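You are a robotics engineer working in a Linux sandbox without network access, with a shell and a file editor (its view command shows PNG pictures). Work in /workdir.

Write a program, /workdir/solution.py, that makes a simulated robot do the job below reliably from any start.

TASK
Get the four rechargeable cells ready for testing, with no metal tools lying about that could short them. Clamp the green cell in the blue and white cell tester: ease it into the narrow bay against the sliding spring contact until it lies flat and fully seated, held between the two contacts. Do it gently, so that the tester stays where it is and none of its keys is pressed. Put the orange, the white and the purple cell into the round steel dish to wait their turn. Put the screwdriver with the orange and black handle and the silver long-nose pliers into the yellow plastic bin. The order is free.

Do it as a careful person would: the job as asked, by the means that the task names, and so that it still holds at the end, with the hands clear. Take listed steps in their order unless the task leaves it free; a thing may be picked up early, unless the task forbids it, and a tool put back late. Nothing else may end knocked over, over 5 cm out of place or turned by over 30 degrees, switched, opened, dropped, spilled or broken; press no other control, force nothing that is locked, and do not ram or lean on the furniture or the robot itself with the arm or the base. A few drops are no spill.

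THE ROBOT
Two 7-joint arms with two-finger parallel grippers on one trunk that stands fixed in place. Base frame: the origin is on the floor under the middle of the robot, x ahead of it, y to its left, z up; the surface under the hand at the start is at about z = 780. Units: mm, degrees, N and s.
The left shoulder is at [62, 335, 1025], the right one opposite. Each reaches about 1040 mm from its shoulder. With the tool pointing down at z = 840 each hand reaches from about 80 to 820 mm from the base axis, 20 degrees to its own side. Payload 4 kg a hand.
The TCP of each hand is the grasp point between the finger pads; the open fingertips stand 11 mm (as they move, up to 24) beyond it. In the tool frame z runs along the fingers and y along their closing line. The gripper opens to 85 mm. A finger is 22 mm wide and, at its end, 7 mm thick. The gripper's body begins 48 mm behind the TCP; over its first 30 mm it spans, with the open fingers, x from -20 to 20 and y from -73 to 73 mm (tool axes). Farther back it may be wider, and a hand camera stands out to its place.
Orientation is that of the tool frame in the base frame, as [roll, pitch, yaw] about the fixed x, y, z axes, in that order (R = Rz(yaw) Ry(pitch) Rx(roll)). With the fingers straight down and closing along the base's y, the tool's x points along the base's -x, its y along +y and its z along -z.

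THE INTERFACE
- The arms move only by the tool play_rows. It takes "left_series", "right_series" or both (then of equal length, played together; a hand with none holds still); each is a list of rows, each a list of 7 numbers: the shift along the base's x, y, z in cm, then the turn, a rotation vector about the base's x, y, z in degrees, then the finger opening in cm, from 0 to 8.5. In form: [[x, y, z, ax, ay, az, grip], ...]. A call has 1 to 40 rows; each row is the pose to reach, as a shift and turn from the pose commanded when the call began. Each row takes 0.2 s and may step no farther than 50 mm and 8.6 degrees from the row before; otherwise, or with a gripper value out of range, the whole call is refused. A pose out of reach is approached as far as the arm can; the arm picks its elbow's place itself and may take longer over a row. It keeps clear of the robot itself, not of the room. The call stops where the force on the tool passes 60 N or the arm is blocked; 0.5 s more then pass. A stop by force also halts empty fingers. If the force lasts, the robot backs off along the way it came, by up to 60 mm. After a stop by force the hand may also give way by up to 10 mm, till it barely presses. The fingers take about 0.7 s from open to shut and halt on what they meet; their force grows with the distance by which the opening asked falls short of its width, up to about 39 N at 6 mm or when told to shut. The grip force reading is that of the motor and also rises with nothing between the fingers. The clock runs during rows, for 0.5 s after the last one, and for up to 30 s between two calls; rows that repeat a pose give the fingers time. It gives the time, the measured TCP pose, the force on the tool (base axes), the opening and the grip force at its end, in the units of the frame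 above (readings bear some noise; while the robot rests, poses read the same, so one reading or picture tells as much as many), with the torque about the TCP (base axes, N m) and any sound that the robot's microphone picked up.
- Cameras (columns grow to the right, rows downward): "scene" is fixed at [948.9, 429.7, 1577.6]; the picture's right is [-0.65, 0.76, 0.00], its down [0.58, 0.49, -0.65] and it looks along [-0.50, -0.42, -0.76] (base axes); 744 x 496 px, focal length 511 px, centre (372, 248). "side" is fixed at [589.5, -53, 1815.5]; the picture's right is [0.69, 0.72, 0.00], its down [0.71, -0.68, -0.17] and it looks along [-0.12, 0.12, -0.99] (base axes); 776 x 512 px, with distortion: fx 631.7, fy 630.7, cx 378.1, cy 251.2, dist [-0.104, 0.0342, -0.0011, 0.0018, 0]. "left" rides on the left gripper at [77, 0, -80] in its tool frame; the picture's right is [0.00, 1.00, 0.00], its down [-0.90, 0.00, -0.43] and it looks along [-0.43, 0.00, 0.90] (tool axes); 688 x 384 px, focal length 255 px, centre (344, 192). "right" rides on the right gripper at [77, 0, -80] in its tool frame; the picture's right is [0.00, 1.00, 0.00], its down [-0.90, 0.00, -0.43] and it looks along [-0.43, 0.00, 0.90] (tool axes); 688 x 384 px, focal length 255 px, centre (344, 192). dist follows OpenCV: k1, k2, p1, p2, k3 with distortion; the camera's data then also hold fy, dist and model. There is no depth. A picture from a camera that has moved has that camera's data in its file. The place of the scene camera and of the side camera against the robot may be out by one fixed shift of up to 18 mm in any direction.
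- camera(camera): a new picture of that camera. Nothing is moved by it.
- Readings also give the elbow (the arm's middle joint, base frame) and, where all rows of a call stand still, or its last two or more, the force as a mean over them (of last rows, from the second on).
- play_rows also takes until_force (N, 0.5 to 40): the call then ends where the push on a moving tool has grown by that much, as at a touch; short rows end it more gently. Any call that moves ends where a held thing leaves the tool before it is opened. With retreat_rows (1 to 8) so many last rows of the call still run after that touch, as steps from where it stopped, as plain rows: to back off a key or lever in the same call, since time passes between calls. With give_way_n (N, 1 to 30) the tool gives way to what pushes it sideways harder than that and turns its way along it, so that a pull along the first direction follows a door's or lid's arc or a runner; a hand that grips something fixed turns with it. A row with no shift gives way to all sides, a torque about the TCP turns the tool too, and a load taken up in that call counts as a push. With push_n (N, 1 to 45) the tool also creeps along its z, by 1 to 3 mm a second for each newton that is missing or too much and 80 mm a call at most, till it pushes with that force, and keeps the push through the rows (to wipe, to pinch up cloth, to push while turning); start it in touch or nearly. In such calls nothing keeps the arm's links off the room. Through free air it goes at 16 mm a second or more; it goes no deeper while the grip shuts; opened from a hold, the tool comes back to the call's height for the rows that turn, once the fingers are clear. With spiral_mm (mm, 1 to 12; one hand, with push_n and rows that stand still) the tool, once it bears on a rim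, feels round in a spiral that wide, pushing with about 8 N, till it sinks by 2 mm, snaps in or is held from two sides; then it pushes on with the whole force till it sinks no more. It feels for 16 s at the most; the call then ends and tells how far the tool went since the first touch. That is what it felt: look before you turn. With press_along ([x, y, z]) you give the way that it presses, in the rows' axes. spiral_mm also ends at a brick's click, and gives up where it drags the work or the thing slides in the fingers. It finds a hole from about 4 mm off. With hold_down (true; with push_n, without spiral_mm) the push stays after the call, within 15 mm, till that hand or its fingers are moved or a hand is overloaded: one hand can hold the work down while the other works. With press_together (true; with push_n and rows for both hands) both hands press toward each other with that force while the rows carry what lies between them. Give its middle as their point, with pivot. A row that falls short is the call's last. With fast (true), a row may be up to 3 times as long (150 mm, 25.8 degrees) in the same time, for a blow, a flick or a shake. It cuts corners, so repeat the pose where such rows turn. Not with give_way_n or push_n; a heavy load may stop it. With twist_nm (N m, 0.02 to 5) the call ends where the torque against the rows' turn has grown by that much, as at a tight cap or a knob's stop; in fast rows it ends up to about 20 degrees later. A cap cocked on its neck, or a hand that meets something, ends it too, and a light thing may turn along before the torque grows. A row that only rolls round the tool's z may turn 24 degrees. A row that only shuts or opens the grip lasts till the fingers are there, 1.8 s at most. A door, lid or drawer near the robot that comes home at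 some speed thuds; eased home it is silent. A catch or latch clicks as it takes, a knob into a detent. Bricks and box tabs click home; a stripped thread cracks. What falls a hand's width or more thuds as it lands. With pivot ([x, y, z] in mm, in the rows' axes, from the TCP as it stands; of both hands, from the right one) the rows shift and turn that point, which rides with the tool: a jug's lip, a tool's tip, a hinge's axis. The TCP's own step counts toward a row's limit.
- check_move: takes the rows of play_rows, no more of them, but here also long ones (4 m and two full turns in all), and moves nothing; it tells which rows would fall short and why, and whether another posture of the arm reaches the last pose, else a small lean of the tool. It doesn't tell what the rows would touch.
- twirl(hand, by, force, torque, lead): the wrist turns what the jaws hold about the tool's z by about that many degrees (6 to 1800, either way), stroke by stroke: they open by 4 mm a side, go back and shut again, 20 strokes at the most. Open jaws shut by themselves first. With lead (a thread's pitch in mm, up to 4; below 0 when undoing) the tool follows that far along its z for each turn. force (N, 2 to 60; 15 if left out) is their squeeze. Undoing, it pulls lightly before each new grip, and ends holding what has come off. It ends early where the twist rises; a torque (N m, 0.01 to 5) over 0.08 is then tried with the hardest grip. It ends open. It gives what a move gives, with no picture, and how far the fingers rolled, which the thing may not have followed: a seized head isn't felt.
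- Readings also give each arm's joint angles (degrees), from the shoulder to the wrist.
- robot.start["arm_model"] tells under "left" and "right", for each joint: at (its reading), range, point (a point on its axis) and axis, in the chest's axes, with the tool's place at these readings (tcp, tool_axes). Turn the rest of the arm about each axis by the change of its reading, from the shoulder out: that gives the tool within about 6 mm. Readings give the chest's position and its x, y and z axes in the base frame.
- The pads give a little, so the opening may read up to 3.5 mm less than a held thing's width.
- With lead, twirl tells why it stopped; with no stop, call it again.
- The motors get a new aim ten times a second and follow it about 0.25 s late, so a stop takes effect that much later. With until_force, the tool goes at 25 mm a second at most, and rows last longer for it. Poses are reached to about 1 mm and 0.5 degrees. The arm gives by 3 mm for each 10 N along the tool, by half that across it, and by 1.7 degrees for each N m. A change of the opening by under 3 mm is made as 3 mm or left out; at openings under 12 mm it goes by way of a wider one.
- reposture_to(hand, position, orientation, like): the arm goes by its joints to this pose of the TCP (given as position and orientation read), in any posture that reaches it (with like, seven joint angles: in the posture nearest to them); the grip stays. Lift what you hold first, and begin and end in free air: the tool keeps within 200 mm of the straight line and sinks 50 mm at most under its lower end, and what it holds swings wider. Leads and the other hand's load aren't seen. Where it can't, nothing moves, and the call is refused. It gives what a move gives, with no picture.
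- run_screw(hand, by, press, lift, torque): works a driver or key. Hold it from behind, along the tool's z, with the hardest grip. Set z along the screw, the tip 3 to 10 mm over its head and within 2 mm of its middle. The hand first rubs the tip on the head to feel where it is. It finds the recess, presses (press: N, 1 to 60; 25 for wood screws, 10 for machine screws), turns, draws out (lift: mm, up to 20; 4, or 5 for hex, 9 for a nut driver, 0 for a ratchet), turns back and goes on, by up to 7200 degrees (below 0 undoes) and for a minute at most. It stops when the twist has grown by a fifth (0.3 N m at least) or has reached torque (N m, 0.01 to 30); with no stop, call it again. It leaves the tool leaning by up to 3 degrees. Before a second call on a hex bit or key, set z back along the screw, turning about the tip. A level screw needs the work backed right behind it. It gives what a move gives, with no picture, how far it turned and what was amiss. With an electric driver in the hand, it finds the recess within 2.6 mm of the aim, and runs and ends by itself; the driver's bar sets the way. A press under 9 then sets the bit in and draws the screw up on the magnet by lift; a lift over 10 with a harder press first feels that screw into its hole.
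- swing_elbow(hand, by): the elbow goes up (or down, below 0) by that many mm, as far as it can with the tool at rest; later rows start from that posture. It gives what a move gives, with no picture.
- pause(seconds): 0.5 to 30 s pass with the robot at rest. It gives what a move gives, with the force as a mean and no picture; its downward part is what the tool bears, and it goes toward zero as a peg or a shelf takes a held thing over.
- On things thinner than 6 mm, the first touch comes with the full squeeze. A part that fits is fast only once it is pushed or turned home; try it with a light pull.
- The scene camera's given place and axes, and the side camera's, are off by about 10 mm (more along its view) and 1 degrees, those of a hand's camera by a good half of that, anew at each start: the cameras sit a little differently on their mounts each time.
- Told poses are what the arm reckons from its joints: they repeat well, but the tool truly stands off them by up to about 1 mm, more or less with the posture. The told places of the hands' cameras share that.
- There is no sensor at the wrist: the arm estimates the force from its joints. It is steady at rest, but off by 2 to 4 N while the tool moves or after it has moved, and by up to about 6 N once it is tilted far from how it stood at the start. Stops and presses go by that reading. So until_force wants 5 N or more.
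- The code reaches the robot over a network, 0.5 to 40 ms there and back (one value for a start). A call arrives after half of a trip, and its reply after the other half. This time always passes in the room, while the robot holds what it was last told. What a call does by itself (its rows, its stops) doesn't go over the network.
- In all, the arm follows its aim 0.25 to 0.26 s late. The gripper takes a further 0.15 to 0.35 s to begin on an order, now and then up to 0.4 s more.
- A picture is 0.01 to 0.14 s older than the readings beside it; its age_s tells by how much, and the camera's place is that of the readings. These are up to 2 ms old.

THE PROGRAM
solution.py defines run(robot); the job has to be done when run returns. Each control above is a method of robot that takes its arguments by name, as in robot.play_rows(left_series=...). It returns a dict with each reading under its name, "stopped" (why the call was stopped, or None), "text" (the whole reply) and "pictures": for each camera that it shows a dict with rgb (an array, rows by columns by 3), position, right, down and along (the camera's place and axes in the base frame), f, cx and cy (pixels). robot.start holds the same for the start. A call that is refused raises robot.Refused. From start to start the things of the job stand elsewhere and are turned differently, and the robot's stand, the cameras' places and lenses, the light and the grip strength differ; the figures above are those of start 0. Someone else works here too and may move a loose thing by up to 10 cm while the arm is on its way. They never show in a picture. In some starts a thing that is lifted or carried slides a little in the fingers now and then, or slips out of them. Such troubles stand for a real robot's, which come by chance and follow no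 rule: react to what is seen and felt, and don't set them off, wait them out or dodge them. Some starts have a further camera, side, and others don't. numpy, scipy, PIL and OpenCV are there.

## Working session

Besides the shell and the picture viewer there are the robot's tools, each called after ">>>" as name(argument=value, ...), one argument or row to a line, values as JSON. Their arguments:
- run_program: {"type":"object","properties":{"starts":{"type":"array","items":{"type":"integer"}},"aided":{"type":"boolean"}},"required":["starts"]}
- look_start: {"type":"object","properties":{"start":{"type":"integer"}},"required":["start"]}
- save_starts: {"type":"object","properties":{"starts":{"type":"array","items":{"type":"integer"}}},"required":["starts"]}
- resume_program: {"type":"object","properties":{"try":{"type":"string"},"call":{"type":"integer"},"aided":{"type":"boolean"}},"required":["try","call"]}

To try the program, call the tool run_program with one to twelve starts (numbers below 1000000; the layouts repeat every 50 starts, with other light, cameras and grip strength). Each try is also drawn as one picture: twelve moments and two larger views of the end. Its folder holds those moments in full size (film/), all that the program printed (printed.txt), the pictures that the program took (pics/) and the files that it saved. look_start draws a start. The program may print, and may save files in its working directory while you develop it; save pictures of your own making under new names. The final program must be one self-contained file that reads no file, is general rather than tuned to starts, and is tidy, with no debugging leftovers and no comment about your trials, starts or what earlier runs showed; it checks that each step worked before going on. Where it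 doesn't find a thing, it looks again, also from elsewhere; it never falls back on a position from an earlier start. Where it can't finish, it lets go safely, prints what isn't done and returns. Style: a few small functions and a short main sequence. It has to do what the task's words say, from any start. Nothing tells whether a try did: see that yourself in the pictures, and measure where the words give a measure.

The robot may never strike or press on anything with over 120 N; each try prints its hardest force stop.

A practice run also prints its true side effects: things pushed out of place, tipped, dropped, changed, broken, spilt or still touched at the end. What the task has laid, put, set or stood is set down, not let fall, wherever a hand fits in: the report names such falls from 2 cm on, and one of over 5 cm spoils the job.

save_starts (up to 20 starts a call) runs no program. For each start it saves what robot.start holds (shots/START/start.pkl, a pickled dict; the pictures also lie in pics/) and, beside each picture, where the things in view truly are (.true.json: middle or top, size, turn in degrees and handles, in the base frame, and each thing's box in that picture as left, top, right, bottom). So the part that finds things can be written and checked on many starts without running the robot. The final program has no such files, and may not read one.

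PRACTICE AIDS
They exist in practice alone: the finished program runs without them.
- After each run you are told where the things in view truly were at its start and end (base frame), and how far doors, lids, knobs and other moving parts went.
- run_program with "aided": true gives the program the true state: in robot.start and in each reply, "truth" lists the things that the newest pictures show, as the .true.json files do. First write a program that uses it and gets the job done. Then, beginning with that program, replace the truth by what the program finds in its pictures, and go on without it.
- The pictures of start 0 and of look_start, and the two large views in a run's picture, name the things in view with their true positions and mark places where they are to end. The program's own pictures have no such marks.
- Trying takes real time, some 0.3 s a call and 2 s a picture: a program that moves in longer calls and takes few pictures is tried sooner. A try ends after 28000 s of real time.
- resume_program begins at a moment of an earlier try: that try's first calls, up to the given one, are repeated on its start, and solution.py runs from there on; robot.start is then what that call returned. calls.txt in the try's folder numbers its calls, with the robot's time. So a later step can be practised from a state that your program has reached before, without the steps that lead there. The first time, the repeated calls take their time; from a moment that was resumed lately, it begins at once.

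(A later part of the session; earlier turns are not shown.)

```bash
cd /workdir; cat dev/build.sh; dev/build.sh; wc solution.py; ls runs | tail -5; cat src/a_head.py src/b_things.py
```

```text
#!/bin/bash
cd /workdir
cat src/a_head.py src/b_things.py src/c_see.py src/d_arm.py src/e_plan.py src/f_job.py > solution.py
for h in "$@"; do cat dev/$h.py >> solution.py; done
python3 -c "import ast;ast.parse(open('solution.py').read())"; wc -l solution.py
1005 solution.py
 1005  6217 47463 solution.py
027_start65
027_start66
027_start67
027_start68
028_start66
"""Clamp the green cell in the tester, lay the other cells in the dish and the tools in the bin.

Things are found in the hand cameras' pictures by fitting their outlines. Poses are 4 x 4
matrices in the base frame; lengths are in mm and angles in degrees.
"""
from collections import namedtuple
from dataclasses import dataclass
from itertools import cycle, product

import cv2
import numpy as np
from scipy.optimize import least_squares
from scipy.spatial.transform import Rotation

BENCH = 780.0      # height of the bench top
TRAVEL = 990.0     # at this height the hand and its load clear everything on the bench
UPPER_ARM, FOREARM, HAND = 420.8, 314.4, 310.0
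REACH = 724.0      # greatest distance from shoulder to wrist
FOLDED = 310.0     # least such distance
TOUCH = 9.0        # force in N that ends a guarded move
SPREAD = 16.0      # by this much the fingers open wider than what they grip
PIXEL = 2.0        # mm to a pixel of a plan view
ATTEMPTS = 8
LOOKOUTS = {'left': [(390, 150), (720, 110)], 'right': [(370, -70), (630, -80)]}
GLANCES = [(400, -20), (380, 0), (300, 60), (330, -60)]    # the camera's height and turn over a lookout


class Trouble(Exception):
    """A step did not work."""


# ---------------------------------------------------------------- geometry

def frame(x=0.0, y=0.0, z=0.0, yaw=0.0, pitch=0.0, roll=0.0):
    """The pose with this shift and turn; a stack of poses if given arrays."""
    values = np.stack(np.broadcast_arrays(x, y, z, roll, pitch, yaw), -1).astype(float)
    pose = np.zeros(values.shape[:-1] + (4, 4))
    pose[..., :3, :3] = Rotation.from_euler('xyz', values[..., 3:], degrees=True).as_matrix()
    pose[..., :3, 3] = values[..., :3]
    pose[..., 3, 3] = 1
    return pose


DOWN = frame(pitch=180)
inverse = np.linalg.inv


def carry(pose, points):
    """Points of a pose's own frame in the frame outside it."""
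    return np.asarray(points, float) @ np.swapaxes(pose[..., :3, :3], -1, -2) + pose[..., None, :3, 3]


def unit(vectors):
    return vectors / np.linalg.norm(vectors, axis=-1, keepdims=True)


def heading(pose):
    return np.degrees(np.arctan2(pose[..., 1, 0], pose[..., 0, 0]))


def apart(a, b):
    """Distance between two poses, seen from above."""
    return np.hypot(a[..., 0, 3] - b[..., 0, 3], a[..., 1, 3] - b[..., 1, 3])


def drift(a, b):
    """How far a thing has moved or turned between two poses."""
    ends = frame([-20, 20])
    return apart(a @ ends, b @ ends).max()


def grid(*axes):
    """All combinations of the values on the axes, as one array for each axis."""
    return np.array(list(product(*axes)), float).T


def beads(rods):
    """Balls (x, y, z, radius) strung along rods (start, end, radius)."""
    return np.vstack([np.linspace((*a, r), (*b, r), 2 + int(np.linalg.norm(np.subtract(a, b)) / r))
                      for a, b, r in rods])


def fingertip(gap):
    """How far the fingertips stand beyond the TCP."""
    return np.sqrt(57.5 ** 2 - (gap / 2 - 5.5) ** 2) - 33


def hand_balls(gap):
    """The gripper and its camera as balls in the tool frame."""
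    y, z = gap / 2, fingertip(gap)
    crank = np.arccos((y - 5.5) / 57.5) - 0.99
    link = [(y + 8, z - 42), (y + 25.5, z - 51), (30.6 + 31.7 * np.cos(crank), 31.7 * np.sin(crank) - 84), (30, -84)]
    rods = [((x, y + 3.5, z - 3.5), (x, y + 3.5, z - 12), 3.5) for x in (-7.5, 0, 7.5)]
    rods += [((x, y + 6.5, z - 13), (x, y + 8, z - 42), 6.5) for x in (-5, 5)]
    rods += [((x, y + 8, z - 44), (x, 13, -78), 7) for x in (-13, 13)]
    rods += [((x, *a), (x, *b), 6.8) for a, b in zip(link, link[1:]) for x in (-7, 7)]
    rods += [((0, 15, -85), (0, 15, -110), 24), ((0, 0, -140), (0, 0, -300), 40),
             ((82, 5, -100), (40, 5, -135), 18), ((-44, 5, -98), (-44, 5, -120), 15),
             ((60, 0, -165), (60, 25, -165), 24)]
    half = beads(rods)
    return np.vstack([half, half * [1, -1, 1, 1]])


def clearance(poses, balls, things):
    """For each pose, the room between its balls and the things, also on the way down to it."""
    points = carry(poses, balls[:, :3])
    room = np.full(len(poses), 99.0)
    for thing in things:
        for a, b, radius, top in thing.shape.walls:
            start, end = carry(thing.pose, [(*a, top), (*b, top)])
            along, offset = (end - start)[:2], points[..., :2] - start[:2]
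            share = np.clip(offset @ along / (along @ along), 0, 1)
            beside = np.linalg.norm(offset - share[..., None] * along, axis=-1) - radius
            over = np.maximum(points[..., 2] - start[2], 0)
            distance = np.where(over > 0, np.hypot(np.maximum(beside, 0), over), beside)
            room = np.minimum(room, (distance - balls[:, 3]).min(-1))
    return room


# ---------------------------------------------------------------- the things

Edge = namedtuple('Edge', 'points normals colour facing round weight')


@dataclass
class Shape:
    """A thing's build, in a frame that lies on its support with x along the thing."""
    edges: list              # what the cameras see of it
    walls: list              # what is in the hand's way: (start, end, radius, height)
    axis: float              # height of its middle line, or of a container's rim
    least: float             # the least match that counts as finding it
    body: np.ndarray = None  # balls that stand for it while it is carried
    grips: list = None       # where to grip it: (x, y, yaw, width)
    bite: float = 0          # how far the fingertips go past its middle line
    round: bool = False
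    symmetry: float = 360    # turned by this much, it looks the same
    floor: float = 0         # height of a container's floor
    room: tuple = None       # half length and breadth of that floor
    curb: float = 0          # height of the side walls of a bay too narrow for the fingers


def edge(corners, height, colour, facing=0, round=False):
    """A line with the colour on its left.

    With facing 1 it shows only from its right side, with -1 only from its left. A round edge is
    the flank of a body turned about the x axis.
    """
    corners = np.column_stack([corners, np.broadcast_to(height, len(corners))])
    run = np.r_[0, np.cumsum(np.linalg.norm(np.diff(corners, axis=0), axis=1))]
    stations = np.linspace(0, run[-1], int(np.clip(run[-1] / 4, 4, 40)) + 1)
    line = np.column_stack([np.interp(stations, run, column) for column in corners.T])
    normals = np.cross(np.diff(line, axis=0), (0, 0, 1))
    return Edge((line[1:] + line[:-1]) / 2, unit(normals), colour, facing, round, 0.5 if facing else 1)


def both_sides(corners, *rest, **more):
    """An edge and its mirror image across the x axis."""
    return [edge(corners, *rest, **more), edge([(x, -y) for x, y in corners[::-1]], *rest, **more)]


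def ring(radius, start=0, end=360):
    angles = np.radians(np.linspace(start, end, 17))
    return radius * np.column_stack([np.cos(angles), np.sin(angles)])


def cell_shape(colour, grips=(0,)):
    """An end that faces the camera shows the top of its metal contact, the other that of the sleeve."""
    edges = both_sides([(22, 7), (-22, 7)], 7, colour, round=True)
    for side, (arc, facing) in product((1, -1), [(ring(4.2, 65, 115), 1), (ring(6, 45, 135), -1)]):
        edges.append(edge([(24.4 * side, -y * side) for y in arc[:, 0]], 7 + arc[:, 1], colour, facing))
    return Shape(edges, [((-20, 0), (20, 0), 7, 14)], 7, 0.72, beads([((-19, 0, 7), (19, 0, 7), 7)]),
                 grips=[(x, 0, 0, 14) for x in grips], bite=4, round=True, symmetry=180)


def screwdriver_shape():
    edges = both_sides([(28, 13.4), (8, 16.4), (-26, 15.4)], 15, 'dark', round=True)
    edges += both_sides([(55, 12.4), (37, 12.4)], 15, 'orange', round=True)
    edges += both_sides([(150, 2.6), (66, 2.6)], 15, 'steel', round=True)
    edges += [edge([(33.5, 8), (33.5, -8)], 26, 'orange'), edge([(-29, -9), (-29, 9)], 28, 'orange'),
              edge([(-45, 7), (-46, 0), (-45, -7)], 21, 'orange')]
    rods = [(-31, 20, 16), (30, 47, 13), (62, 155, 3.5)]
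    return Shape(edges, [((a, 0), (b, 0), r, 15 + r) for a, b, r in rods], 15, 0.64,
                 beads([((a, 0, 15), (b, 0, 15), r) for a, b, r in rods]),
                 grips=[(0, 0, 0, 32), (10, 0, 0, 32)], bite=10, round=True)


def pliers_shape(opening):
    """The frame lies under the pivot, with x toward the nose."""
    def swung(points):
        return carry(frame(yaw=-opening / 2), [(x, y, 0) for x, y in points])[:, :2].tolist()

    jaw = [(x, -y) for x, y in swung([(44, -1), (13, -6.8), (1, -8.3), (-8, -9)])]
    outer = swung([(-15, 9.5), (-27, 12.8), (-41, 19), (-51, 24), (-64, 28.7), (-77, 31), (-92, 30), (-106, 26)])
    inner = swung([(-105, 22.5), (-92, 25.5), (-78, 26), (-65, 22.7), (-48, 15), (-31, 6.8)])
    edges = [edge for line in (jaw, outer, inner) for edge in both_sides(line, 3.5, 'steel')]
    spine = [(42, 0), (0, 0), (-20, 0)] + swung([(-50, 19), (-77, 28), (-106, 24)])
    walls = [((a[0], a[1] * side), (b[0], b[1] * side), radius, 7)
             for a, b, radius in zip(spine, spine[1:], (4, 9, 6, 4, 3)) for side in (1, -1)]
    handle = zip(swung([(-57, 22.6), (-76, 28)]), (22, 8))
    grips = [(x, y * side, -side * (slope + opening / 2), 7) for (x, y), slope in handle for side in (1, -1)]
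    return Shape(edges, walls, 3.5, 0.6, beads([((*a, 3.5), (*b, 3.5), r) for a, b, r, _ in walls]),
                 grips=[(-3, 0, 0, 17)] + grips, bite=4.2)


def bin_shape():
    """The low front is at -x."""
    rim = [[(110, 75), (-110, 75)], [(-117, 73.5), (-117, 69.5)], [(117.4, 0), (117.4, 68)]]
    foot = [[(105, 71.7), (-105, 71.7)], [(114.3, 0), (114.3, 65)], [(-114.3, 65), (-114.3, 0)]]
    edges = [edge for line in rim for edge in both_sides(line, 124.5, 'yellow', facing=-1)]
    edges += [edge for line in foot for edge in both_sides(line, 2.3, 'yellow', facing=1)]
    edges += both_sides([(-116.3, 55), (-116.3, 0)], 69, 'yellow', facing=-1)
    walls = [((-116, 73.5 * side), (116, 73.5 * side), 1.5, 125) for side in (1, -1)]
    walls += [((-114, 72 * side), (-114, 64 * side), 3, 125) for side in (1, -1)]
    walls += [((111.5, -70), (111.5, 70), 6, 125), ((-114, -70), (-114, 70), 3, 70)]
    return Shape(edges, walls, 125, 0.75, floor=3.5, room=(112, 70))


def dish_shape():
    edges = [edge(ring(73.5, start, start + 90), 42, 'rim') for start in range(0, 360, 90)]
    rim = ring(71)
    return Shape(edges, [(a, b, 4, 42) for a, b in zip(rim, rim[1:])], 42, 0.54,
                 round=True, symmetry=1, floor=14, room=(60, 60))


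def tester_shape():
    """The frame lies under the middle of the bay, with x from the spring to the fixed contact."""
    face = [[(104, 22.5), (-22, 22.5)], [(-22, -44.4), (104, -44.4)],
            [(114.4, -32), (114.4, 12)], [(-34.8, -15), (-34.8, -33)]]
    screen = [[(70.8, -33), (70.8, 17)], [(73, 19.1), (102, 19.1)],
              [(104.3, 17), (104.3, -33)], [(102, -35.3), (73, -35.3)]]
    edges = [edge(line, 18.5, 'pale') for line in face + screen]
    for height, facing in ((18.5, -1), (23, 1)):
        edges += both_sides([(-22, 12.4), (24, 12.4)], height, 'pale', facing)
    return Shape(edges, [((-26, y), (109, y), 12, 25) for y in np.linspace(-35, 15.5, 5)], 18, 0.72,
                 floor=18, room=(30, 12), curb=23)


class Thing:
    def __init__(self, name, *shapes, home=None):
        self.name, self.shapes, self.home = name, shapes, home
        self.shape, self.pose, self.done = shapes[0], None, False
        self.clamps = self.shape.curb > 0
        self.origin = None    # where it was last taken from the bench
        self.tried = []       # tool poses at which it was to be taken or set down

    def outline(self):
        return carry(self.pose, np.vstack([line.points for line in self.shape.edges]))

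    def can_hold(self, thing):
        return thing.home is self if self.clamps else bool(self.shape.room and thing.home)

    def encloses(self, pose):
        place = (inverse(self.pose) @ pose)[:2, 3] / self.shape.room
        return np.linalg.norm(place, 2 if self.shape.round else np.inf) < 1
```

```bash
cd /workdir; cat src/c_see.py
```

```text
# ---------------------------------------------------------------- seeing

def background(image, size):
    """The median round each pixel, for values from 0 to 255."""
    return cv2.medianBlur(np.clip(image, 0, 255).astype(np.uint8), size).astype(np.float32)


def colour_maps(rgb):
    """For each colour two pictures: one that steps down by 1 or more at its edges, one that is 1 on it."""
    image = cv2.GaussianBlur(rgb.astype(np.float32), (0, 0), 0.6)
    r, g, b = cv2.split(image)
    grey = (r + g + b) / 3 + 15
    light = np.log(grey)
    vivid = np.ptp(image, axis=2) / (image.max(2) + 20)
    warmth = 100 + 100 * cv2.GaussianBlur(((r + g) / 2 - b) / grey, (0, 0), 0.8)
    tint = abs(warmth - background(warmth, 61)) / 100
    contrast = abs(light - np.log(background(grey, 31)))
    hues = {'green': (g - np.maximum(r, b)) / 18, 'purple': ((r + b) / 2 - g - 0.2 * abs(b - r)) / 16,
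            'orange': (r - g - 0.3 * abs(g - b)) / 18, 'yellow': (np.minimum(r, g) - b) / 25}
    maps = {name: (hue, 2 * hue - 0.5) for name, hue in hues.items()}
    bright, plain = (grey - 70) / 30, (0.55 - vivid) / 0.2
    maps.update(pale=(r / 35, bright), dark=(-light / 0.25, (170 - grey) / 30),
                white=((light + 3 * tint) / 0.15, np.minimum(bright, (0.35 - vivid) / 0.1)),
                steel=((contrast + 16 * tint) / 0.4, np.minimum(plain, bright + 1)),
                rim=(light / 0.15, np.minimum(plain, bright + 1)))
    return {name: (steps, np.clip(cover, 0, 1)) for name, (steps, cover) in maps.items()}


def sample(image, pixels):
    """The image's values at a table of (column, row) places."""
    places = (pixels - 0.5).astype(np.float32)
    return cv2.remap(image, places, None, cv2.INTER_LINEAR, borderMode=cv2.BORDER_REPLICATE)


class View:
    """A picture from a hand camera, with a mask of what the hand and its load leave free."""

    def __init__(self, picture, arm):
        self.arm, self.tool = arm, arm.pose
        self.focal, self.centre = picture['f'], np.array([picture['cx'], picture['cy']])
        self.maps = colour_maps(picture['rgb'])
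        self.free = np.zeros(picture['rgb'].shape[:2], np.uint8)
        self.free[4:-4, 4:-4] = 1
        self.hide(inverse(arm.mount), hand_balls(arm.gap))

    def local(self, pose):
        """A pose as the camera sees it."""
        return inverse(self.tool @ self.arm.mount) @ pose

    def eye(self):
        return (self.tool @ self.arm.mount)[:3, 3]

    def pixels(self, points):
        return points[..., :2] / np.maximum(points[..., 2:], 1) * self.focal + self.centre

    def hide(self, pose, balls):
        centres = carry(pose, balls[:, :3])
        for pixel, depth, radius in zip(self.pixels(centres), centres[:, 2], balls[:, 3]):
            if depth > 40:
                cv2.circle(self.free, pixel.astype(int).tolist(), int(radius * self.focal / depth) + 2, 0, -1)

    def shows(self, pixels):
        column, row = np.clip(pixels, 0, np.subtract(self.free.shape[::-1], 1)).astype(int).T
        return self.free[row, column].T > 0


Trace = namedtuple('Trace', 'points across pixels weights match share')


def trace(view, line, pose, span):
    """Where an edge truly runs in a picture, within span mm of where the pose puts it."""
    eye = inverse(pose)[:3, 3]
    points = line.points
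    due = line.facing * ((eye - points) * line.normals).sum(1) >= 0
    if line.round:
        centres = points * (1, 0, 1)
        points = centres + points[:, 1:2] * unit(np.cross((1, 0, 0), centres - eye))
    local = carry(pose, points)
    pixels = view.pixels(local)
    along = unit(view.pixels(carry(pose, points + np.cross((0, 0, 1), line.normals))) - pixels)
    keep = due & view.shows(pixels)
    if keep.sum() < 3:
        return None
    points, pixels, along = points[keep], pixels[keep], along[keep]
    across = along[:, ::-1] * (-1, 1)
    scale = view.focal / np.median(local[keep, 2])
    width = max(span * scale, 1.5)
    offsets = np.arange(-np.ceil(width) - 2, np.ceil(width) + 2.1, 0.5)
    rays = pixels[:, None] + offsets[:, None] * across[:, None]
    steps, cover = view.maps[line.colour]
    strips = [sample(steps, rays + k * along[:, None]) for k in (-1, 0, 1)]
    profile = sum(strips) / 3
    step, offsets = profile[:, :-6] - profile[:, 6:], offsets[3:-3]
    askew = 1.5 * (strips[0] - strips[2])[:, 3:-3] / np.maximum(abs(step), 0.5)
    step = abs(step) if line.colour == 'rim' else step
    worth = sample(cover, rays[:, :-6]) * np.exp(-askew ** 2)
    best = 1 + (step * worth * np.exp(-0.5 * (offsets / width) ** 2))[:, 1:-1].argmax(1)
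    rows = np.arange(len(step))
    before, peak, after = (step[rows, best + k] for k in (-1, 0, 1))
    shift = offsets[best] + np.clip((after - before) / np.maximum(2 * peak - before - after, 1e-3) / 4, -2, 2)
    weights = np.clip(peak, 0, 1) * worth[rows, best]
    match = np.mean(weights * np.exp(-0.5 * (shift / (0.8 + scale)) ** 2))
    return Trace(points, across, pixels + shift[:, None] * across, weights, match, keep.mean())


def fit(views, shape, model, slack, spans, need=0.6):
    """Fit an outline to pictures; give the values found and how well it matches (0 to 1).

    model(values, view) is the thing's pose as that camera sees it, and slack is how far each value
    may be expected to lie from zero. One more value takes up the swelling of blurred edges. A full
    match needs the given share of the outline in view.
    """
    def traces(view, span):
        found = (trace(view, line, model(values[:-1], view), span) for line in shape.edges)
        return [each for each in found if each]

    def misfit(values, tolerance):
        parts = [values[:-1] / slack / 2]
        for view, (points, across, pixels, weights) in targets:
            seen = view.pixels(carry(model(values[:-1], view), points))
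            off = ((seen - pixels) * across).sum(1) + values[-1]
            parts += [weights * np.sign(off) * tolerance * np.sqrt(np.log1p((off / tolerance) ** 2)),
                      weights * values[-1] / 3]
        return np.concatenate(parts)

    values = np.zeros(len(slack) + 1)
    for span in spans:
        targets = [(view, [np.concatenate(column) for column in list(zip(*found))[:4]])
                   for view in views for found in [traces(view, span)] if found]
        values = least_squares(misfit, values, args=[0.3 + span / 5], max_nfev=8).x
    found = [each for view in views for each in traces(view, 2)]
    expected = len(views) * sum(line.weight for line in shape.edges)
    shares = sum(each.share for each in found)
    return values[:-1], sum(each.match * each.share for each in found) / max(shares, need * expected)


def slopes(view, plan, colour, height, facing):
    """How a colour falls off along x and y at a grid of places, where such an edge can show."""
    pixels = view.pixels(carry(view.local(frame(z=height)), plan))
    steps, cover = view.maps[colour]
    steps = np.minimum(steps, 2) if colour == 'yellow' else steps
    flat = cv2.GaussianBlur(sample(cv2.GaussianBlur(steps, (0, 0), 0.7), pixels), (0, 0), 0.7)
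    slope = -(cv2.Sobel(flat, -1, 1, 0) + 1j * cv2.Sobel(flat, -1, 0, 1)) / 4
    toward = (view.eye() - plan) @ (1, -1j, 0)
    slope *= view.shows(pixels) & (facing * (slope * toward).real >= 0)
    slope = (slope / np.hypot(abs(slope), 0.5)) ** (2 if colour == 'rim' else 1)
    slope *= cv2.blur(sample(cv2.dilate(cover, None), pixels), (3, 3))
    return slope.real.astype(np.float32), slope.imag.astype(np.float32)


def candidates(view, shape, centre, radius, count=4):
    """The likeliest poses of an outline round a place on its support, from plan views of a picture."""
    points = np.vstack([line.points for line in shape.edges])
    middle = (points.min(0) + points.max(0)) / 2 * (1, 1, 0)
    extent = np.linalg.norm((points - middle)[:, :2], axis=1).max()
    half, margin = int(radius / PIXEL), int(extent / PIXEL) + 2
    ticks = np.arange(-half - margin, half + margin) * PIXEL
    plan = centre + np.stack(np.broadcast_arrays(ticks, ticks[:, None], 0), -1)
    layers = [(line.colour, round(line.points[:, 2].mean()), line.facing) for line in shape.edges]
    fields = {layer: slopes(view, plan, *layer) for layer in set(layers)}

    best, best_yaw = np.zeros((2, 2 * half, 2 * half), np.float32)
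    for yaw in np.arange(0, 360, min(np.degrees(5 / extent), 10)):
        score, turn = np.zeros_like(best), frame(yaw=yaw)
        for line, layer in zip(shape.edges, layers):
            stride = 1 + len(line.points) // 9
            places = np.rint(carry(turn, line.points[::stride] - middle)[:, :2] / PIXEL).astype(int) + margin
            normals = (carry(turn, line.normals[::stride]) @ (1, 1j, 0)) ** (2 if line.colour == 'rim' else 1)
            for (column, row), normal in zip(places, normals * line.weight / len(places)):
                for field, part in zip(fields[layer], (normal.real, normal.imag)):
                    cv2.scaleAdd(field[row:row + 2 * half, column:column + 2 * half], part, score, score)
        best_yaw[score > best] = yaw
        best = np.maximum(best, score)

    best /= sum(line.weight for line in shape.edges)
    peaks = np.argwhere((best == cv2.dilate(best, np.ones((9, 9)))) & (best > 0.15))
    peaks = sorted(map(tuple, peaks), key=lambda peak: -best[peak])[:count]
    return [frame(*plan[row + margin, column + margin], best_yaw[row, column]) @ frame(*-middle)
            for row, column in peaks]


Sighting = namedtuple('Sighting', 'match pose shape')


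def refine(view, shape, pose, need=0.6):
    """The sighting near a pose; an uncalibrated camera may misjudge its height."""
    slack = (10, 10, 0.1 if view.arm.calibrated else 8, 10)
    values, match = fit([view], shape, lambda values, view: view.local(pose @ frame(*values)),
                        slack, (7, 4, 2), need)
    return Sighting(match, pose @ frame(values[0], values[1], 0, values[3]), shape)


def search(view, thing, things):
    """Sightings of a thing on the bench or in a container, but not behind or within another thing.

    A thing whose last place is out of sight is taken to be there still.
    """
    if thing.pose is not None and view.shows(view.pixels(carry(view.local(frame()), thing.outline()))).mean() < 0.3:
        return
    eye = view.eye()
    centre, radius = (eye, 300) if thing.pose is None else (thing.pose[:3, 3], 140)
    others = [other for other in things if other is not thing and other.pose is not None]
    for shape in thing.shapes:
        for pose in candidates(view, shape, np.array([*centre[:2], BENCH]), radius):
            ray = eye - carry(pose, [(0, 0, shape.axis)])[0]
            container = None
            for other in others:
                raised = frame(*ray * other.shape.floor / ray[2]) @ pose
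                if other.can_hold(thing) and other.encloses(raised):
                    pose, container = raised, other
            start = carry(pose, [(0, 0, shape.axis)])[0]
            sight = beads([(start, (start + eye) / 2, 2)])
            if clearance(frame()[None], sight, [other for other in others if other is not container]) > -4:
                yield refine(view, shape, pose)


def spot(thing, views, things):
    """Find a thing in these pictures and note its pose; give the match, or 0 if it does not show.

    Where it was before, a poorer match will do, as it may be partly hidden.
    """
    def aligned(pose):
        """Of the poses that look alike, the one nearest to the last."""
        turn = 0 if thing.pose is None else heading(inverse(pose) @ thing.pose)
        return pose @ frame(yaw=round(turn / thing.shape.symmetry) * thing.shape.symmetry)

    def stayed(sighting):
        return thing.pose is not None and drift(aligned(sighting.pose), thing.pose) < 6

    least, sightings = thing.shape.least, []
    if thing.pose is not None:
        sightings = [each for view in views for each in [refine(view, thing.shape, thing.pose, 0.3)]
                     if each.match > least * (0.7 if stayed(each) else 1)]
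    if all(each.match < least + 0.12 for each in sightings):
        sightings += [each for view in views for each in search(view, thing, things) if each.match > least]
    if not sightings:
        return 0
    match, pose, thing.shape = max(sightings, key=lambda each: each.match + 0.12 * stayed(each))
    thing.pose = aligned(pose)
    return match


def gauge(view, shape, tool):
    """The tool's pose in the frame of its load, which may slide and tilt between the pads."""
    def slid(values):
        return tool @ frame(values[0], 0, values[1], pitch=values[2])

    values, match = fit([view], shape, lambda values, view: inverse(slid(values) @ view.arm.mount),
                        (3, 1, 2), (10, 5, 2, 1))
    return slid(values) if match > 0.72 else tool


def fit_mount(arm, thing, views):
    """Find how the camera sits on the hand, from views of one thing from several sides."""
    def model(values, view):
        return inverse(view.tool @ arm.mount @ frame(*values[3:])) @ thing.pose @ frame(*values[:2], 0, values[2])

    values, match = fit(views, thing.shape, model, (10, 10, 5, 6, 6, 6, 0.7, 0.7, 0.7), (14, 8, 4, 2, 1))
    if match > thing.shape.least:
        arm.mount, arm.calibrated = arm.mount @ frame(*values[3:]), True
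        thing.pose = thing.pose @ frame(*values[:2], 0, values[2])
    return match
```

```bash
cd /workdir; cat src/d_arm.py src/e_plan.py
```

```text
# ---------------------------------------------------------------- the arms

class Arm:
    def __init__(self, robot, side):
        self.robot, self.side = robot, side
        self.sign = 1 if side == 'left' else -1
        self.shoulder = frame(62, 335 * self.sign, 1025)
        self.mount = frame(77, 0, -80, yaw=90, roll=-25.4)
        self.other, self.parked, self.calibrated = None, False, False
        self.load = self.grasp = None
        self.glances = cycle(GLANCES)
        self.read(robot.start)
        self.aim, self.grip = self.pose, 85.0

    def read(self, reply):
        self.pose = frame(*reply[self.side + '_position'], *reply[self.side + '_orientation'][::-1])
        self.gap, self.twist = reply[self.side + '_finger_gap'], reply[self.side + '_joint angles'][6]

    def follow(self, reply, goal):
        """Take in the reply to a move; tell whether the hand got to its goal."""
        self.read(reply)
        arrived = not reply['stopped'] and 'out of reach' not in reply['text']
        self.aim = goal if arrived else self.pose
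        return arrived

    def wrist(self, pose):
        """The wrist's place as seen from the shoulder."""
        return pose[..., :3, 3] - HAND * pose[..., :3, 2] - self.shoulder[:3, 3]

    def posture(self, pose):
        """The shoulder's turn and the wrist's bend and twist in the elbow-up posture for a pose."""
        x, y, z = np.moveaxis(self.wrist(pose), -1, 0)
        stretch, bearing = np.sqrt(x ** 2 + y ** 2 + z ** 2), np.arctan2(y, x)
        sag = np.clip((FOREARM ** 2 + stretch ** 2 - UPPER_ARM ** 2) / (2 * FOREARM * stretch), -1, 1)
        slope = np.arcsin(z / stretch) - np.arccos(sag)
        forearm = np.cos(slope) * np.cos(bearing), np.cos(slope) * np.sin(bearing), np.sin(slope)
        x, y, z = np.einsum('i...,...ij->j...', forearm, pose[..., :3, :3])
        return np.degrees([-self.sign * bearing, np.arccos(z), -self.sign * np.arctan2(y, x)])

    def reaches(self, poses):
        stretch = np.linalg.norm(self.wrist(poses), axis=-1)
        return (FOLDED < stretch) & (stretch < REACH) & (self.posture(poses)[1] < 110)

    def strain(self, poses):
        """A cost for poses that twist the wrist near its end, or cannot be reached straight from above."""
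        twist = abs(self.posture(poses)[2])
        fits = self.reaches(poses) & (twist < 160) & (self.posture(frame(z=50) @ poses)[1] < 110)
        return 100 * ~fits + np.maximum(twist - 120, 0) / 15

    def above(self, pose, rise=None):
        """The pose raised, by default to the travel height, and drawn in to stay in reach."""
        raised = frame(z=max(TRAVEL - pose[2, 3], 0) if rise is None else rise) @ pose
        options = frame(*-np.outer(unit(self.wrist(raised)[:2]), range(200))) @ raised
        return options[self.reaches(options).argmax()]

    def move(self, goal, grip=None, step=40.0, settle=0, **guard):
        """Go straight to a pose; tell whether the hand got there."""
        self.grip = self.grip if grip is None else min(grip, 85.0)
        shift = goal[:3, 3] - self.aim[:3, 3]
        turn = Rotation.from_matrix(goal[:3, :3] @ self.aim[:3, :3].T).as_rotvec(degrees=True)
        count = min(1 + int(max(np.linalg.norm(shift) / step, np.linalg.norm(turn) / 7)), 36)
        shares = [k / count for k in range(1, count + 1)] + [1] * settle
        rows = [np.r_[shift * s / 10, turn * s, self.grip / 10].tolist() for s in shares]
        return self.follow(self.robot.play_rows(**{self.side + '_series': rows}, **guard), goal)

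    def set_grip(self, grip):
        self.move(self.aim, grip, settle=3)

    def lower(self, goal):
        """Go down gently, stopping at a touch; tell how far the hand is from the goal."""
        self.move(goal, step=10, until_force=TOUCH)
        return np.linalg.norm(self.pose[:3, 3] - goal[:3, 3])

    def rise(self):
        if self.aim[2, 3] < TRAVEL - 100:
            self.move(self.above(self.aim, 30), step=15)
        if self.aim[2, 3] < TRAVEL - 10:
            self.move(self.above(self.aim))

    def swing(self, goal):
        """Rise, then go through free air to a pose: by the joints, or else straight with the wrist untwisted."""
        self.rise()
        shoulder, bend, twist = self.posture(goal).tolist()
        try:
            reply = self.robot.reposture_to(
                hand=self.side, position=goal[:3, 3].tolist(),
                orientation=Rotation.from_matrix(goal[:3, :3]).as_euler('xyz', degrees=True).tolist(),
                like=[shoulder, 30, 0, 80, 0, bend, min(max(twist, -155), 155)])
            arrived = self.follow(reply, goal)
        except self.robot.Refused:
            untwisted = self.aim @ frame(yaw=-self.sign * self.twist), goal @ frame(yaw=-self.sign * twist)
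            arrived = all(self.move(pose) for pose in (*untwisted, goal))
        if not arrived:
            raise Trouble('the arm did not get there')

    def park(self):
        if not self.parked:
            self.swing(frame(250, 450 * self.sign, 1150, yaw=180 + 30 * self.sign) @ DOWN)
            self.parked = True

    def travel(self, goal):
        self.other.park()
        self.parked = False
        self.swing(self.above(goal))
        if goal[2, 3] < TRAVEL - 5:
            self.lower(goal)

    def look(self):
        """A view from where the hand is, which also shows how a load sits in the fingers."""
        view = View(self.robot.camera(camera=self.side)['pictures'][self.side], self)
        if self.load:
            self.grasp = self.grasp._replace(tool=gauge(view, self.load.shape, self.grasp.tool))
            view.hide(inverse(self.grasp.tool @ self.mount), self.load.shape.body)
        return view

    def overlook(self, x, y, height, turn=0):
        """A view from straight above a place on the bench."""
        outward = np.degrees(np.arctan2(y - self.shoulder[1, 3], x - self.shoulder[0, 3]))
        tool = frame(yaw=outward + 180 + turn, pitch=15) @ DOWN
        camera = (tool @ self.mount)[:3, 3]
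        self.travel(self.above(frame(*[x, y, BENCH + height] - camera) @ tool, 0))
        return self.look()

    def scan(self):
        """Views over this arm's side of the bench, from other angles each time."""
        height, turn = next(self.glances)
        return [self.overlook(x, y, height, turn) for x, y in LOOKOUTS[self.side]]

    def release(self):
        self.set_grip(self.grasp.width + SPREAD / 2)
        self.load = None

    def check_hold(self):
        if self.gap < self.grasp.width - 3:
            self.set_grip(0)
        if self.gap < 1.5:
            self.release()
            raise Trouble('it has slipped from the fingers')

# ---------------------------------------------------------------- planning

Grasp = namedtuple('Grasp', 'merit tool width')    # tool: the tool's pose in the thing's frame
Placing = namedtuple('Placing', 'merit thing tool')    # poses in the frame of the thing's home


def lowest(poses, gaps):
    """Height of the hand's lowest point as the fingers go through these gaps."""
    balls = np.vstack([hand_balls(gap) for gap in gaps])
    return (carry(poses, balls[:, :3])[..., 2] - balls[:, 3]).min(-1)


def lean(tool):
    """How far a grip leans round the axis of a round thing."""
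    return np.degrees(np.arcsin(tool[2, 1])) * np.sign(tool[1, 1])


def neighbours(thing, things, around, radius):
    return [other for other in things
            if other is not thing and other.pose is not None and apart(other.pose, around) < radius]


def repeats(tools, thing):
    """How often a tool pose like each of these has been tried with a thing."""
    return sum((apart(tools, tried) < 15) & (abs(tools - tried)[:, :3, :3].max((1, 2)) < 0.15) for tried in thing.tried)


def plan_grasp(arm, thing, things):
    """The best grip: deep, upright, in reach, clear of the other things and unlike those that failed."""
    shape, options = thing.shape, []
    around = neighbours(thing, things, thing.pose, 400)
    floor = thing.pose[2, 3] + min(1.2, shape.axis - shape.bite)
    for other in around:
        if other.clamps and other.encloses(thing.pose):
            around, floor = [each for each in around if each is not other], BENCH + other.shape.curb + 0.5
    leans = np.array([0, 3, 5, 7, 9, 12, 15, 20, 25, 32, 40])
    leans = np.union1d(leans, -leans)
    flip, pitch, roll = grid((0, 180), leans, leans[abs(leans) < 30])
    for x, y, yaw, width in shape.grips:
        tools = thing.pose @ frame(x, y, shape.axis, yaw + flip, pitch, roll) @ DOWN
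        tools = tools @ frame(z=shape.bite - fingertip(width))
        lost = np.maximum(floor - lowest(tools, (width, width + SPREAD)), 0) / -tools[:, 2, 2]
        tools = tools @ frame(z=-lost)
        room = clearance(tools, hand_balls(width + SPREAD), around)
        merit = (np.minimum(room, 8) + 2 * np.minimum(room - 2, 0) - 10 * (lost / shape.bite) ** 2
                 - abs(pitch) / 12 - abs(roll) * (0.1 if shape.round else width / 30) - np.hypot(x, y) / 20
                 - arm.strain(tools) - 2 * repeats(tools, thing))
        options.append(Grasp(merit.max(), inverse(thing.pose) @ tools[merit.argmax()], width))
    return max(options, key=lambda grasp: grasp.merit)


def plan_placing(arm, thing, grasp, things):
    """The best place in the thing's home: clear of the walls, and beside what lies there."""
    shape, home = thing.shape, thing.home
    contents = [other for other in neighbours(thing, things, home.pose, 115) if other.home is home]
    taller = [other for other in neighbours(thing, things, home.pose, 300) if other.shape.axis > home.shape.axis]
    length, breadth = np.multiply(home.shape.room, 0.7)
    x, y, yaw = grid(np.linspace(-length, length, 21), np.linspace(-breadth, breadth, 17), range(0, 360, 10))
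    places = home.pose @ frame(x, y, home.shape.floor, yaw)
    places = places[clearance(places, shape.body[::2], [home]) > 5]
    places = places[::1 + len(places) // 700]
    outward = apart(places @ frame(*shape.body[:, :3].mean(0)), home.pose)
    worth = np.minimum(clearance(places, shape.body, contents), 8) / 4 + outward / 30

    index, roll = grid(range(len(places)), np.arange(-18, 19, 6) - lean(grasp.tool) if shape.round else [0])
    places, worth = places[index.astype(int)], worth[index.astype(int)]
    tools = places @ frame(z=shape.axis, roll=roll) @ frame(z=-shape.axis) @ grasp.tool
    gap = grasp.width + SPREAD / 2
    hand = hand_balls(gap)
    room = np.min([clearance(tools, hand, [home]), clearance(tools, hand, taller) - 10,
                   clearance(places, shape.body, [home])], 0)
    drop = np.maximum(places[:, 2, 3] + 0.5 - lowest(tools, (grasp.width, gap)), 0)
    merit = (np.minimum(room, 8) + np.minimum(clearance(tools, hand, contents), 8) / 4 + worth
             - drop - 3 * abs(tools[:, 2, 1]) - arm.strain(tools) - 2 * repeats(tools, thing))
    best = merit.argmax()
    return Placing(merit[best], *inverse(home.pose) @ [places[best], frame(z=drop[best] + 0.5) @ tools[best]])
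```

```bash
cd /workdir; cat src/f_job.py
```

```text
# ---------------------------------------------------------------- the job

def survey(arms, wanted, things):
    """Look over the bench for those of the wanted things that are lost, anew from other sides."""
    for _ in GLANCES:
        lost = [thing for thing in wanted if thing.pose is None]
        if lost:
            views = [view for arm in arms for view in arm.scan()]
            for thing in lost:
                spot(thing, views, things)


def calibrate(arm, thing):
    """Find the hand camera's true place by looking at one thing from all sides."""
    for _ in range(ATTEMPTS):
        views = arm.scan()
        if spot(thing, views, []):
            x, y, _ = thing.outline().mean(0)
            views += [arm.overlook(x, y, thing.shape.axis + rise, turn)
                      for turn, rise in ((-135, 190), (-45, 290), (45, 190), (135, 290))]
            if fit_mount(arm, thing, views) > thing.shape.least:
                return
        thing.pose = None
    raise Trouble(f'the {thing.name} cannot be found')


def confirm(arm, thing, things):
    """Look whether a thing, its neighbours and the load are still where they were; give its match."""
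    grasp, view = arm.grasp, arm.look()
    before = {other: other.pose for other in neighbours(arm.load, things, thing.pose, 220)}
    matches = {other: spot(other, [view], things) for other in before}
    if not matches[thing]:
        thing.pose = None
        raise Trouble(f'lost sight of the {thing.name}')
    for other, pose in before.items():
        if drift(other.pose, pose) > 10 and not other.done:
            raise Trouble(f'the {other.name} moved')
    if arm.load and apart(arm.grasp.tool, grasp.tool) > 4:
        raise Trouble('it has slid in the fingers')
    return matches[thing]


def lift(arm, things):
    """Lift the load and, as far as the way is clear, draw it in from the bench's near and left edges."""
    middle = np.mean([thing.pose[:2, 3] for thing in things if thing.pose is not None], 0)
    shift = np.clip(middle - arm.aim[:2, 3], (0, -120), (80, 0))
    way = np.array([arm.above(frame(*shift * share) @ arm.aim, 45 + 25 * share) for share in np.linspace(0, 1, 6)])
    around = neighbours(arm.load, things, arm.aim, 400)
    room = np.minimum(clearance(way, hand_balls(arm.gap), around),
                      clearance(way @ inverse(arm.grasp.tool), arm.load.shape.body, around))
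    arm.move(way[0], step=15)
    arm.move(way[np.cumprod(room[1:] > 6).sum()], step=25)
    arm.rise()
    arm.check_hold()
    arm.look()


def pick_up(arms, thing, things):
    """Take a thing with the arm that is best placed for it, and give that arm."""
    options = []
    for arm in arms:
        grasp = plan_grasp(arm, thing, things)
        if not thing.home.clamps:
            options.append((grasp.merit + plan_placing(arm, thing, grasp, things).merit, arm, grasp))
        elif arm.side == 'right':
            options.append((grasp.merit, arm, grasp))
    _, arm, grasp = max(options, key=lambda option: option[0])
    thing.tried.append(thing.pose @ grasp.tool)
    arm.travel(arm.above(thing.pose @ grasp.tool))
    arm.set_grip(grasp.width + SPREAD)
    match = confirm(arm, thing, things)
    arm.lower(arm.above(thing.pose @ grasp.tool, 50))
    if max(match, confirm(arm, thing, things)) < thing.shape.least:
        thing.pose = None
        raise Trouble('it does not look right from near by')
    arm.move(arm.above(thing.pose @ grasp.tool, 40))
    if arm.lower(thing.pose @ grasp.tool) > 3:
        raise Trouble('the fingers met something')
    if thing.origin is None or thing.pose[2, 3] < BENCH + 1:
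        thing.origin = thing.pose
    arm.load, arm.grasp = thing, grasp
    arm.set_grip(0)
    if not max(grasp.width - 6, 1.5) < arm.gap < grasp.width + 5:
        arm.release()
        raise Trouble('the fingers did not take it')
    lift(arm, things)
    return arm


def approach(arm, target, rise, things):
    """Carry the load to a little above a tool pose, given in its home's frame."""
    home = arm.load.home
    arm.travel(arm.above(home.pose @ target))
    arm.check_hold()
    confirm(arm, home, things)
    arm.lower(arm.above(home.pose @ target, rise))
    arm.check_hold()
    confirm(arm, home, things)


def put_away(arm, thing, things):
    """Set the load down in the dish or the bin, and see that it lies there."""
    home = thing.home
    placing = plan_placing(arm, thing, arm.grasp, things)
    thing.tried.append(home.pose @ placing.tool)
    approach(arm, placing.tool, home.shape.axis + 8, things)
    if arm.lower(home.pose @ placing.tool) > 15:
        raise Trouble('the hand met something')
    arm.release()
    thing.pose = home.pose @ placing.thing
    arm.rise()
    arm.set_grip(85)
    check_home(thing, [arm.look()], things)


def check_home(thing, views, things):
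    """See whether a thing lies in its home, where the others may partly cover it."""
    if not spot(thing, views, things):
        for view, other in product(views, neighbours(thing, things, thing.home.pose, 115)):
            if other.home is thing.home:
                view.hide(view.local(other.pose), other.shape.body)
        if not spot(thing, views, things):
            thing.pose = None
    thing.done = thing.pose is not None and thing.home.encloses(thing.pose)


def seat(arm, cell, things):
    """Set the cell's front against the fixed contact, lower its tail along the spring, press it flat."""
    tester = cell.home

    def target(along, height, tilt):
        """The tool's pose that puts the cell's middle so in the bay, with the fingers clear of its walls."""
        _, tool, width = arm.grasp
        pose = (frame(along, 0, tester.shape.floor + height, pitch=tilt)
                @ frame(yaw=0 if tool[0, 0] > 0 else 180, roll=-lean(tool)) @ frame(z=-cell.shape.axis) @ tool)
        return frame(z=max(tester.shape.curb + 0.8 - lowest(pose, [width]), 0)) @ pose

    approach(arm, target(-2, 14, 13), 40, things)
    arm.move(tester.pose @ target(-2, 40, 13))
    if arm.lower(tester.pose @ target(-2, 14, 13)) > 3:
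        put_back(arm)
        raise Trouble('it met the edge of the bay')
    for station in (2.5, 14, 13), (3.5, 11, 9), (4, 9.7, 3), (0.5, 9.7, 3):
        arm.move(tester.pose @ target(*station), step=0.8)
    arm.release()
    cell.pose = tester.pose @ frame(z=tester.shape.floor)
    arm.move(arm.above(arm.aim, 25), step=10)
    press(arm, cell)
    check_seat(arm, cell, things)


def press(arm, cell):
    """Press lightly on the cell's back with shut fingers, first toward its front, then toward its tail."""
    tester = cell.home
    height = tester.shape.floor + 2 * cell.shape.axis + fingertip(0)
    arm.set_grip(0)
    for along in (7, -7):
        top = tester.pose @ frame(along, 0, height, yaw=180) @ DOWN
        arm.move(arm.above(top, 12))
        arm.move(arm.above(top, -3), step=3, settle=2)
        arm.move(arm.above(top, 12), step=8)
    arm.rise()
    arm.set_grip(85)


def check_seat(arm, cell, things):
    """See from both sides whether the cell lies flat on the floor of the bay."""
    tester, views = cell.home, []
    for yaw in (90, 270):
        arm.travel(tester.pose @ frame(z=75, yaw=yaw, pitch=-10) @ DOWN)
        views.append(arm.look())
    spot(tester, views, things)
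    axis = frame(z=cell.shape.axis)
    seated = tester.pose @ frame(z=tester.shape.floor) @ axis
    off, match = fit(views, cell.shape, lambda values, view: view.local(seated @ frame(*values) @ inverse(axis)),
                     (5, 5, 5, 5, 5), (7, 4, 2, 1))
    flat = (abs(off) < (4, 3, 2.5, 5, 4)).all()
    if match > cell.shape.least * (0.7 if flat else 1):
        cell.pose, cell.done = seated @ frame(*off) @ inverse(axis), flat
    elif not spot(cell, views, things):
        cell.pose = None


def put_back(arm):
    """Set the load down where it was taken from the bench."""
    thing = arm.load
    arm.travel(arm.above(thing.origin @ arm.grasp.tool))
    arm.lower(thing.origin @ arm.grasp.tool)
    arm.release()
    thing.pose = thing.origin
    arm.rise()


def bring_home(arms, thing, things):
    """One attempt to bring a thing from where it lies, or from the hand that holds it, to its home."""
    home = thing.home
    arm = next((arm for arm in arms if arm.load), None)
    if arm is None and not home.clamps and home.encloses(thing.pose):
        thing.done = True
    else:
        deliver = seat if home.clamps else put_away
        deliver(arm or pick_up(arms, thing, things), thing, things)


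def transfer(arms, thing, things):
    """Bring a thing to its home, trying again after any trouble."""
    for _ in range(ATTEMPTS):
        try:
            survey(arms, (thing.home, thing), things)
            if thing.pose is None or thing.home.pose is None:
                break
            bring_home(arms, thing, things)
        except Trouble as trouble:
            print(f'{thing.name}: {trouble}')
        if thing.done:
            break
    for arm in arms:
        if arm.load:
            put_back(arm)


def recheck(arm, home, things):
    """Look into a container from above to see that all its things are still there."""
    if home.pose is not None:
        views = [arm.overlook(*home.outline().mean(0)[:2], home.shape.axis + 190, turn) for turn in (-45, 45)]
        spot(home, views, things)
        for thing in things:
            if thing.home is home and thing.done:
                check_home(thing, views, things)


def stand_clear(arm):
    """Set down whatever the hand still holds, and take the arm out of the way."""
    try:
        if arm.load:
            put_back(arm)
        arm.park()
    except Trouble as trouble:
        print(f'{arm.side} arm: {trouble}')


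def run(robot):
    left, right = arms = Arm(robot, 'left'), Arm(robot, 'right')
    left.other, right.other = right, left
    tub, dish, tester = Thing('bin', bin_shape()), Thing('dish', dish_shape()), Thing('tester', tester_shape())
    job = [Thing('pliers', *map(pliers_shape, range(0, 30, 7)), home=tub),
           Thing('screwdriver', screwdriver_shape(), home=tub),
           *[Thing(f'{colour} cell', cell_shape(colour, grips=(0, -12, 12)), home=dish)
             for colour in ('white', 'purple', 'orange')],
           Thing('green cell', cell_shape('green'), home=tester)]
    things = [tub, dish, tester] + job[::-1]
    try:
        calibrate(left, tub)
        calibrate(right, tester)
        survey(arms, things, things)
        for _ in range(2):
            left_over = [thing for thing in job if not thing.done]
            for thing in left_over:
                transfer(arms, thing, things)
            for home in (tub, dish) if left_over else ():
                recheck(left, home, things)
    except (Trouble, robot.Refused) as trouble:
        print(f'Stopped: {trouble}')
    for arm in arms:
        stand_clear(arm)
    for thing in job:
        if not thing.done:
            print(f'Not done: the {thing.name} could not be seen to lie in the {thing.home.name}.')
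```

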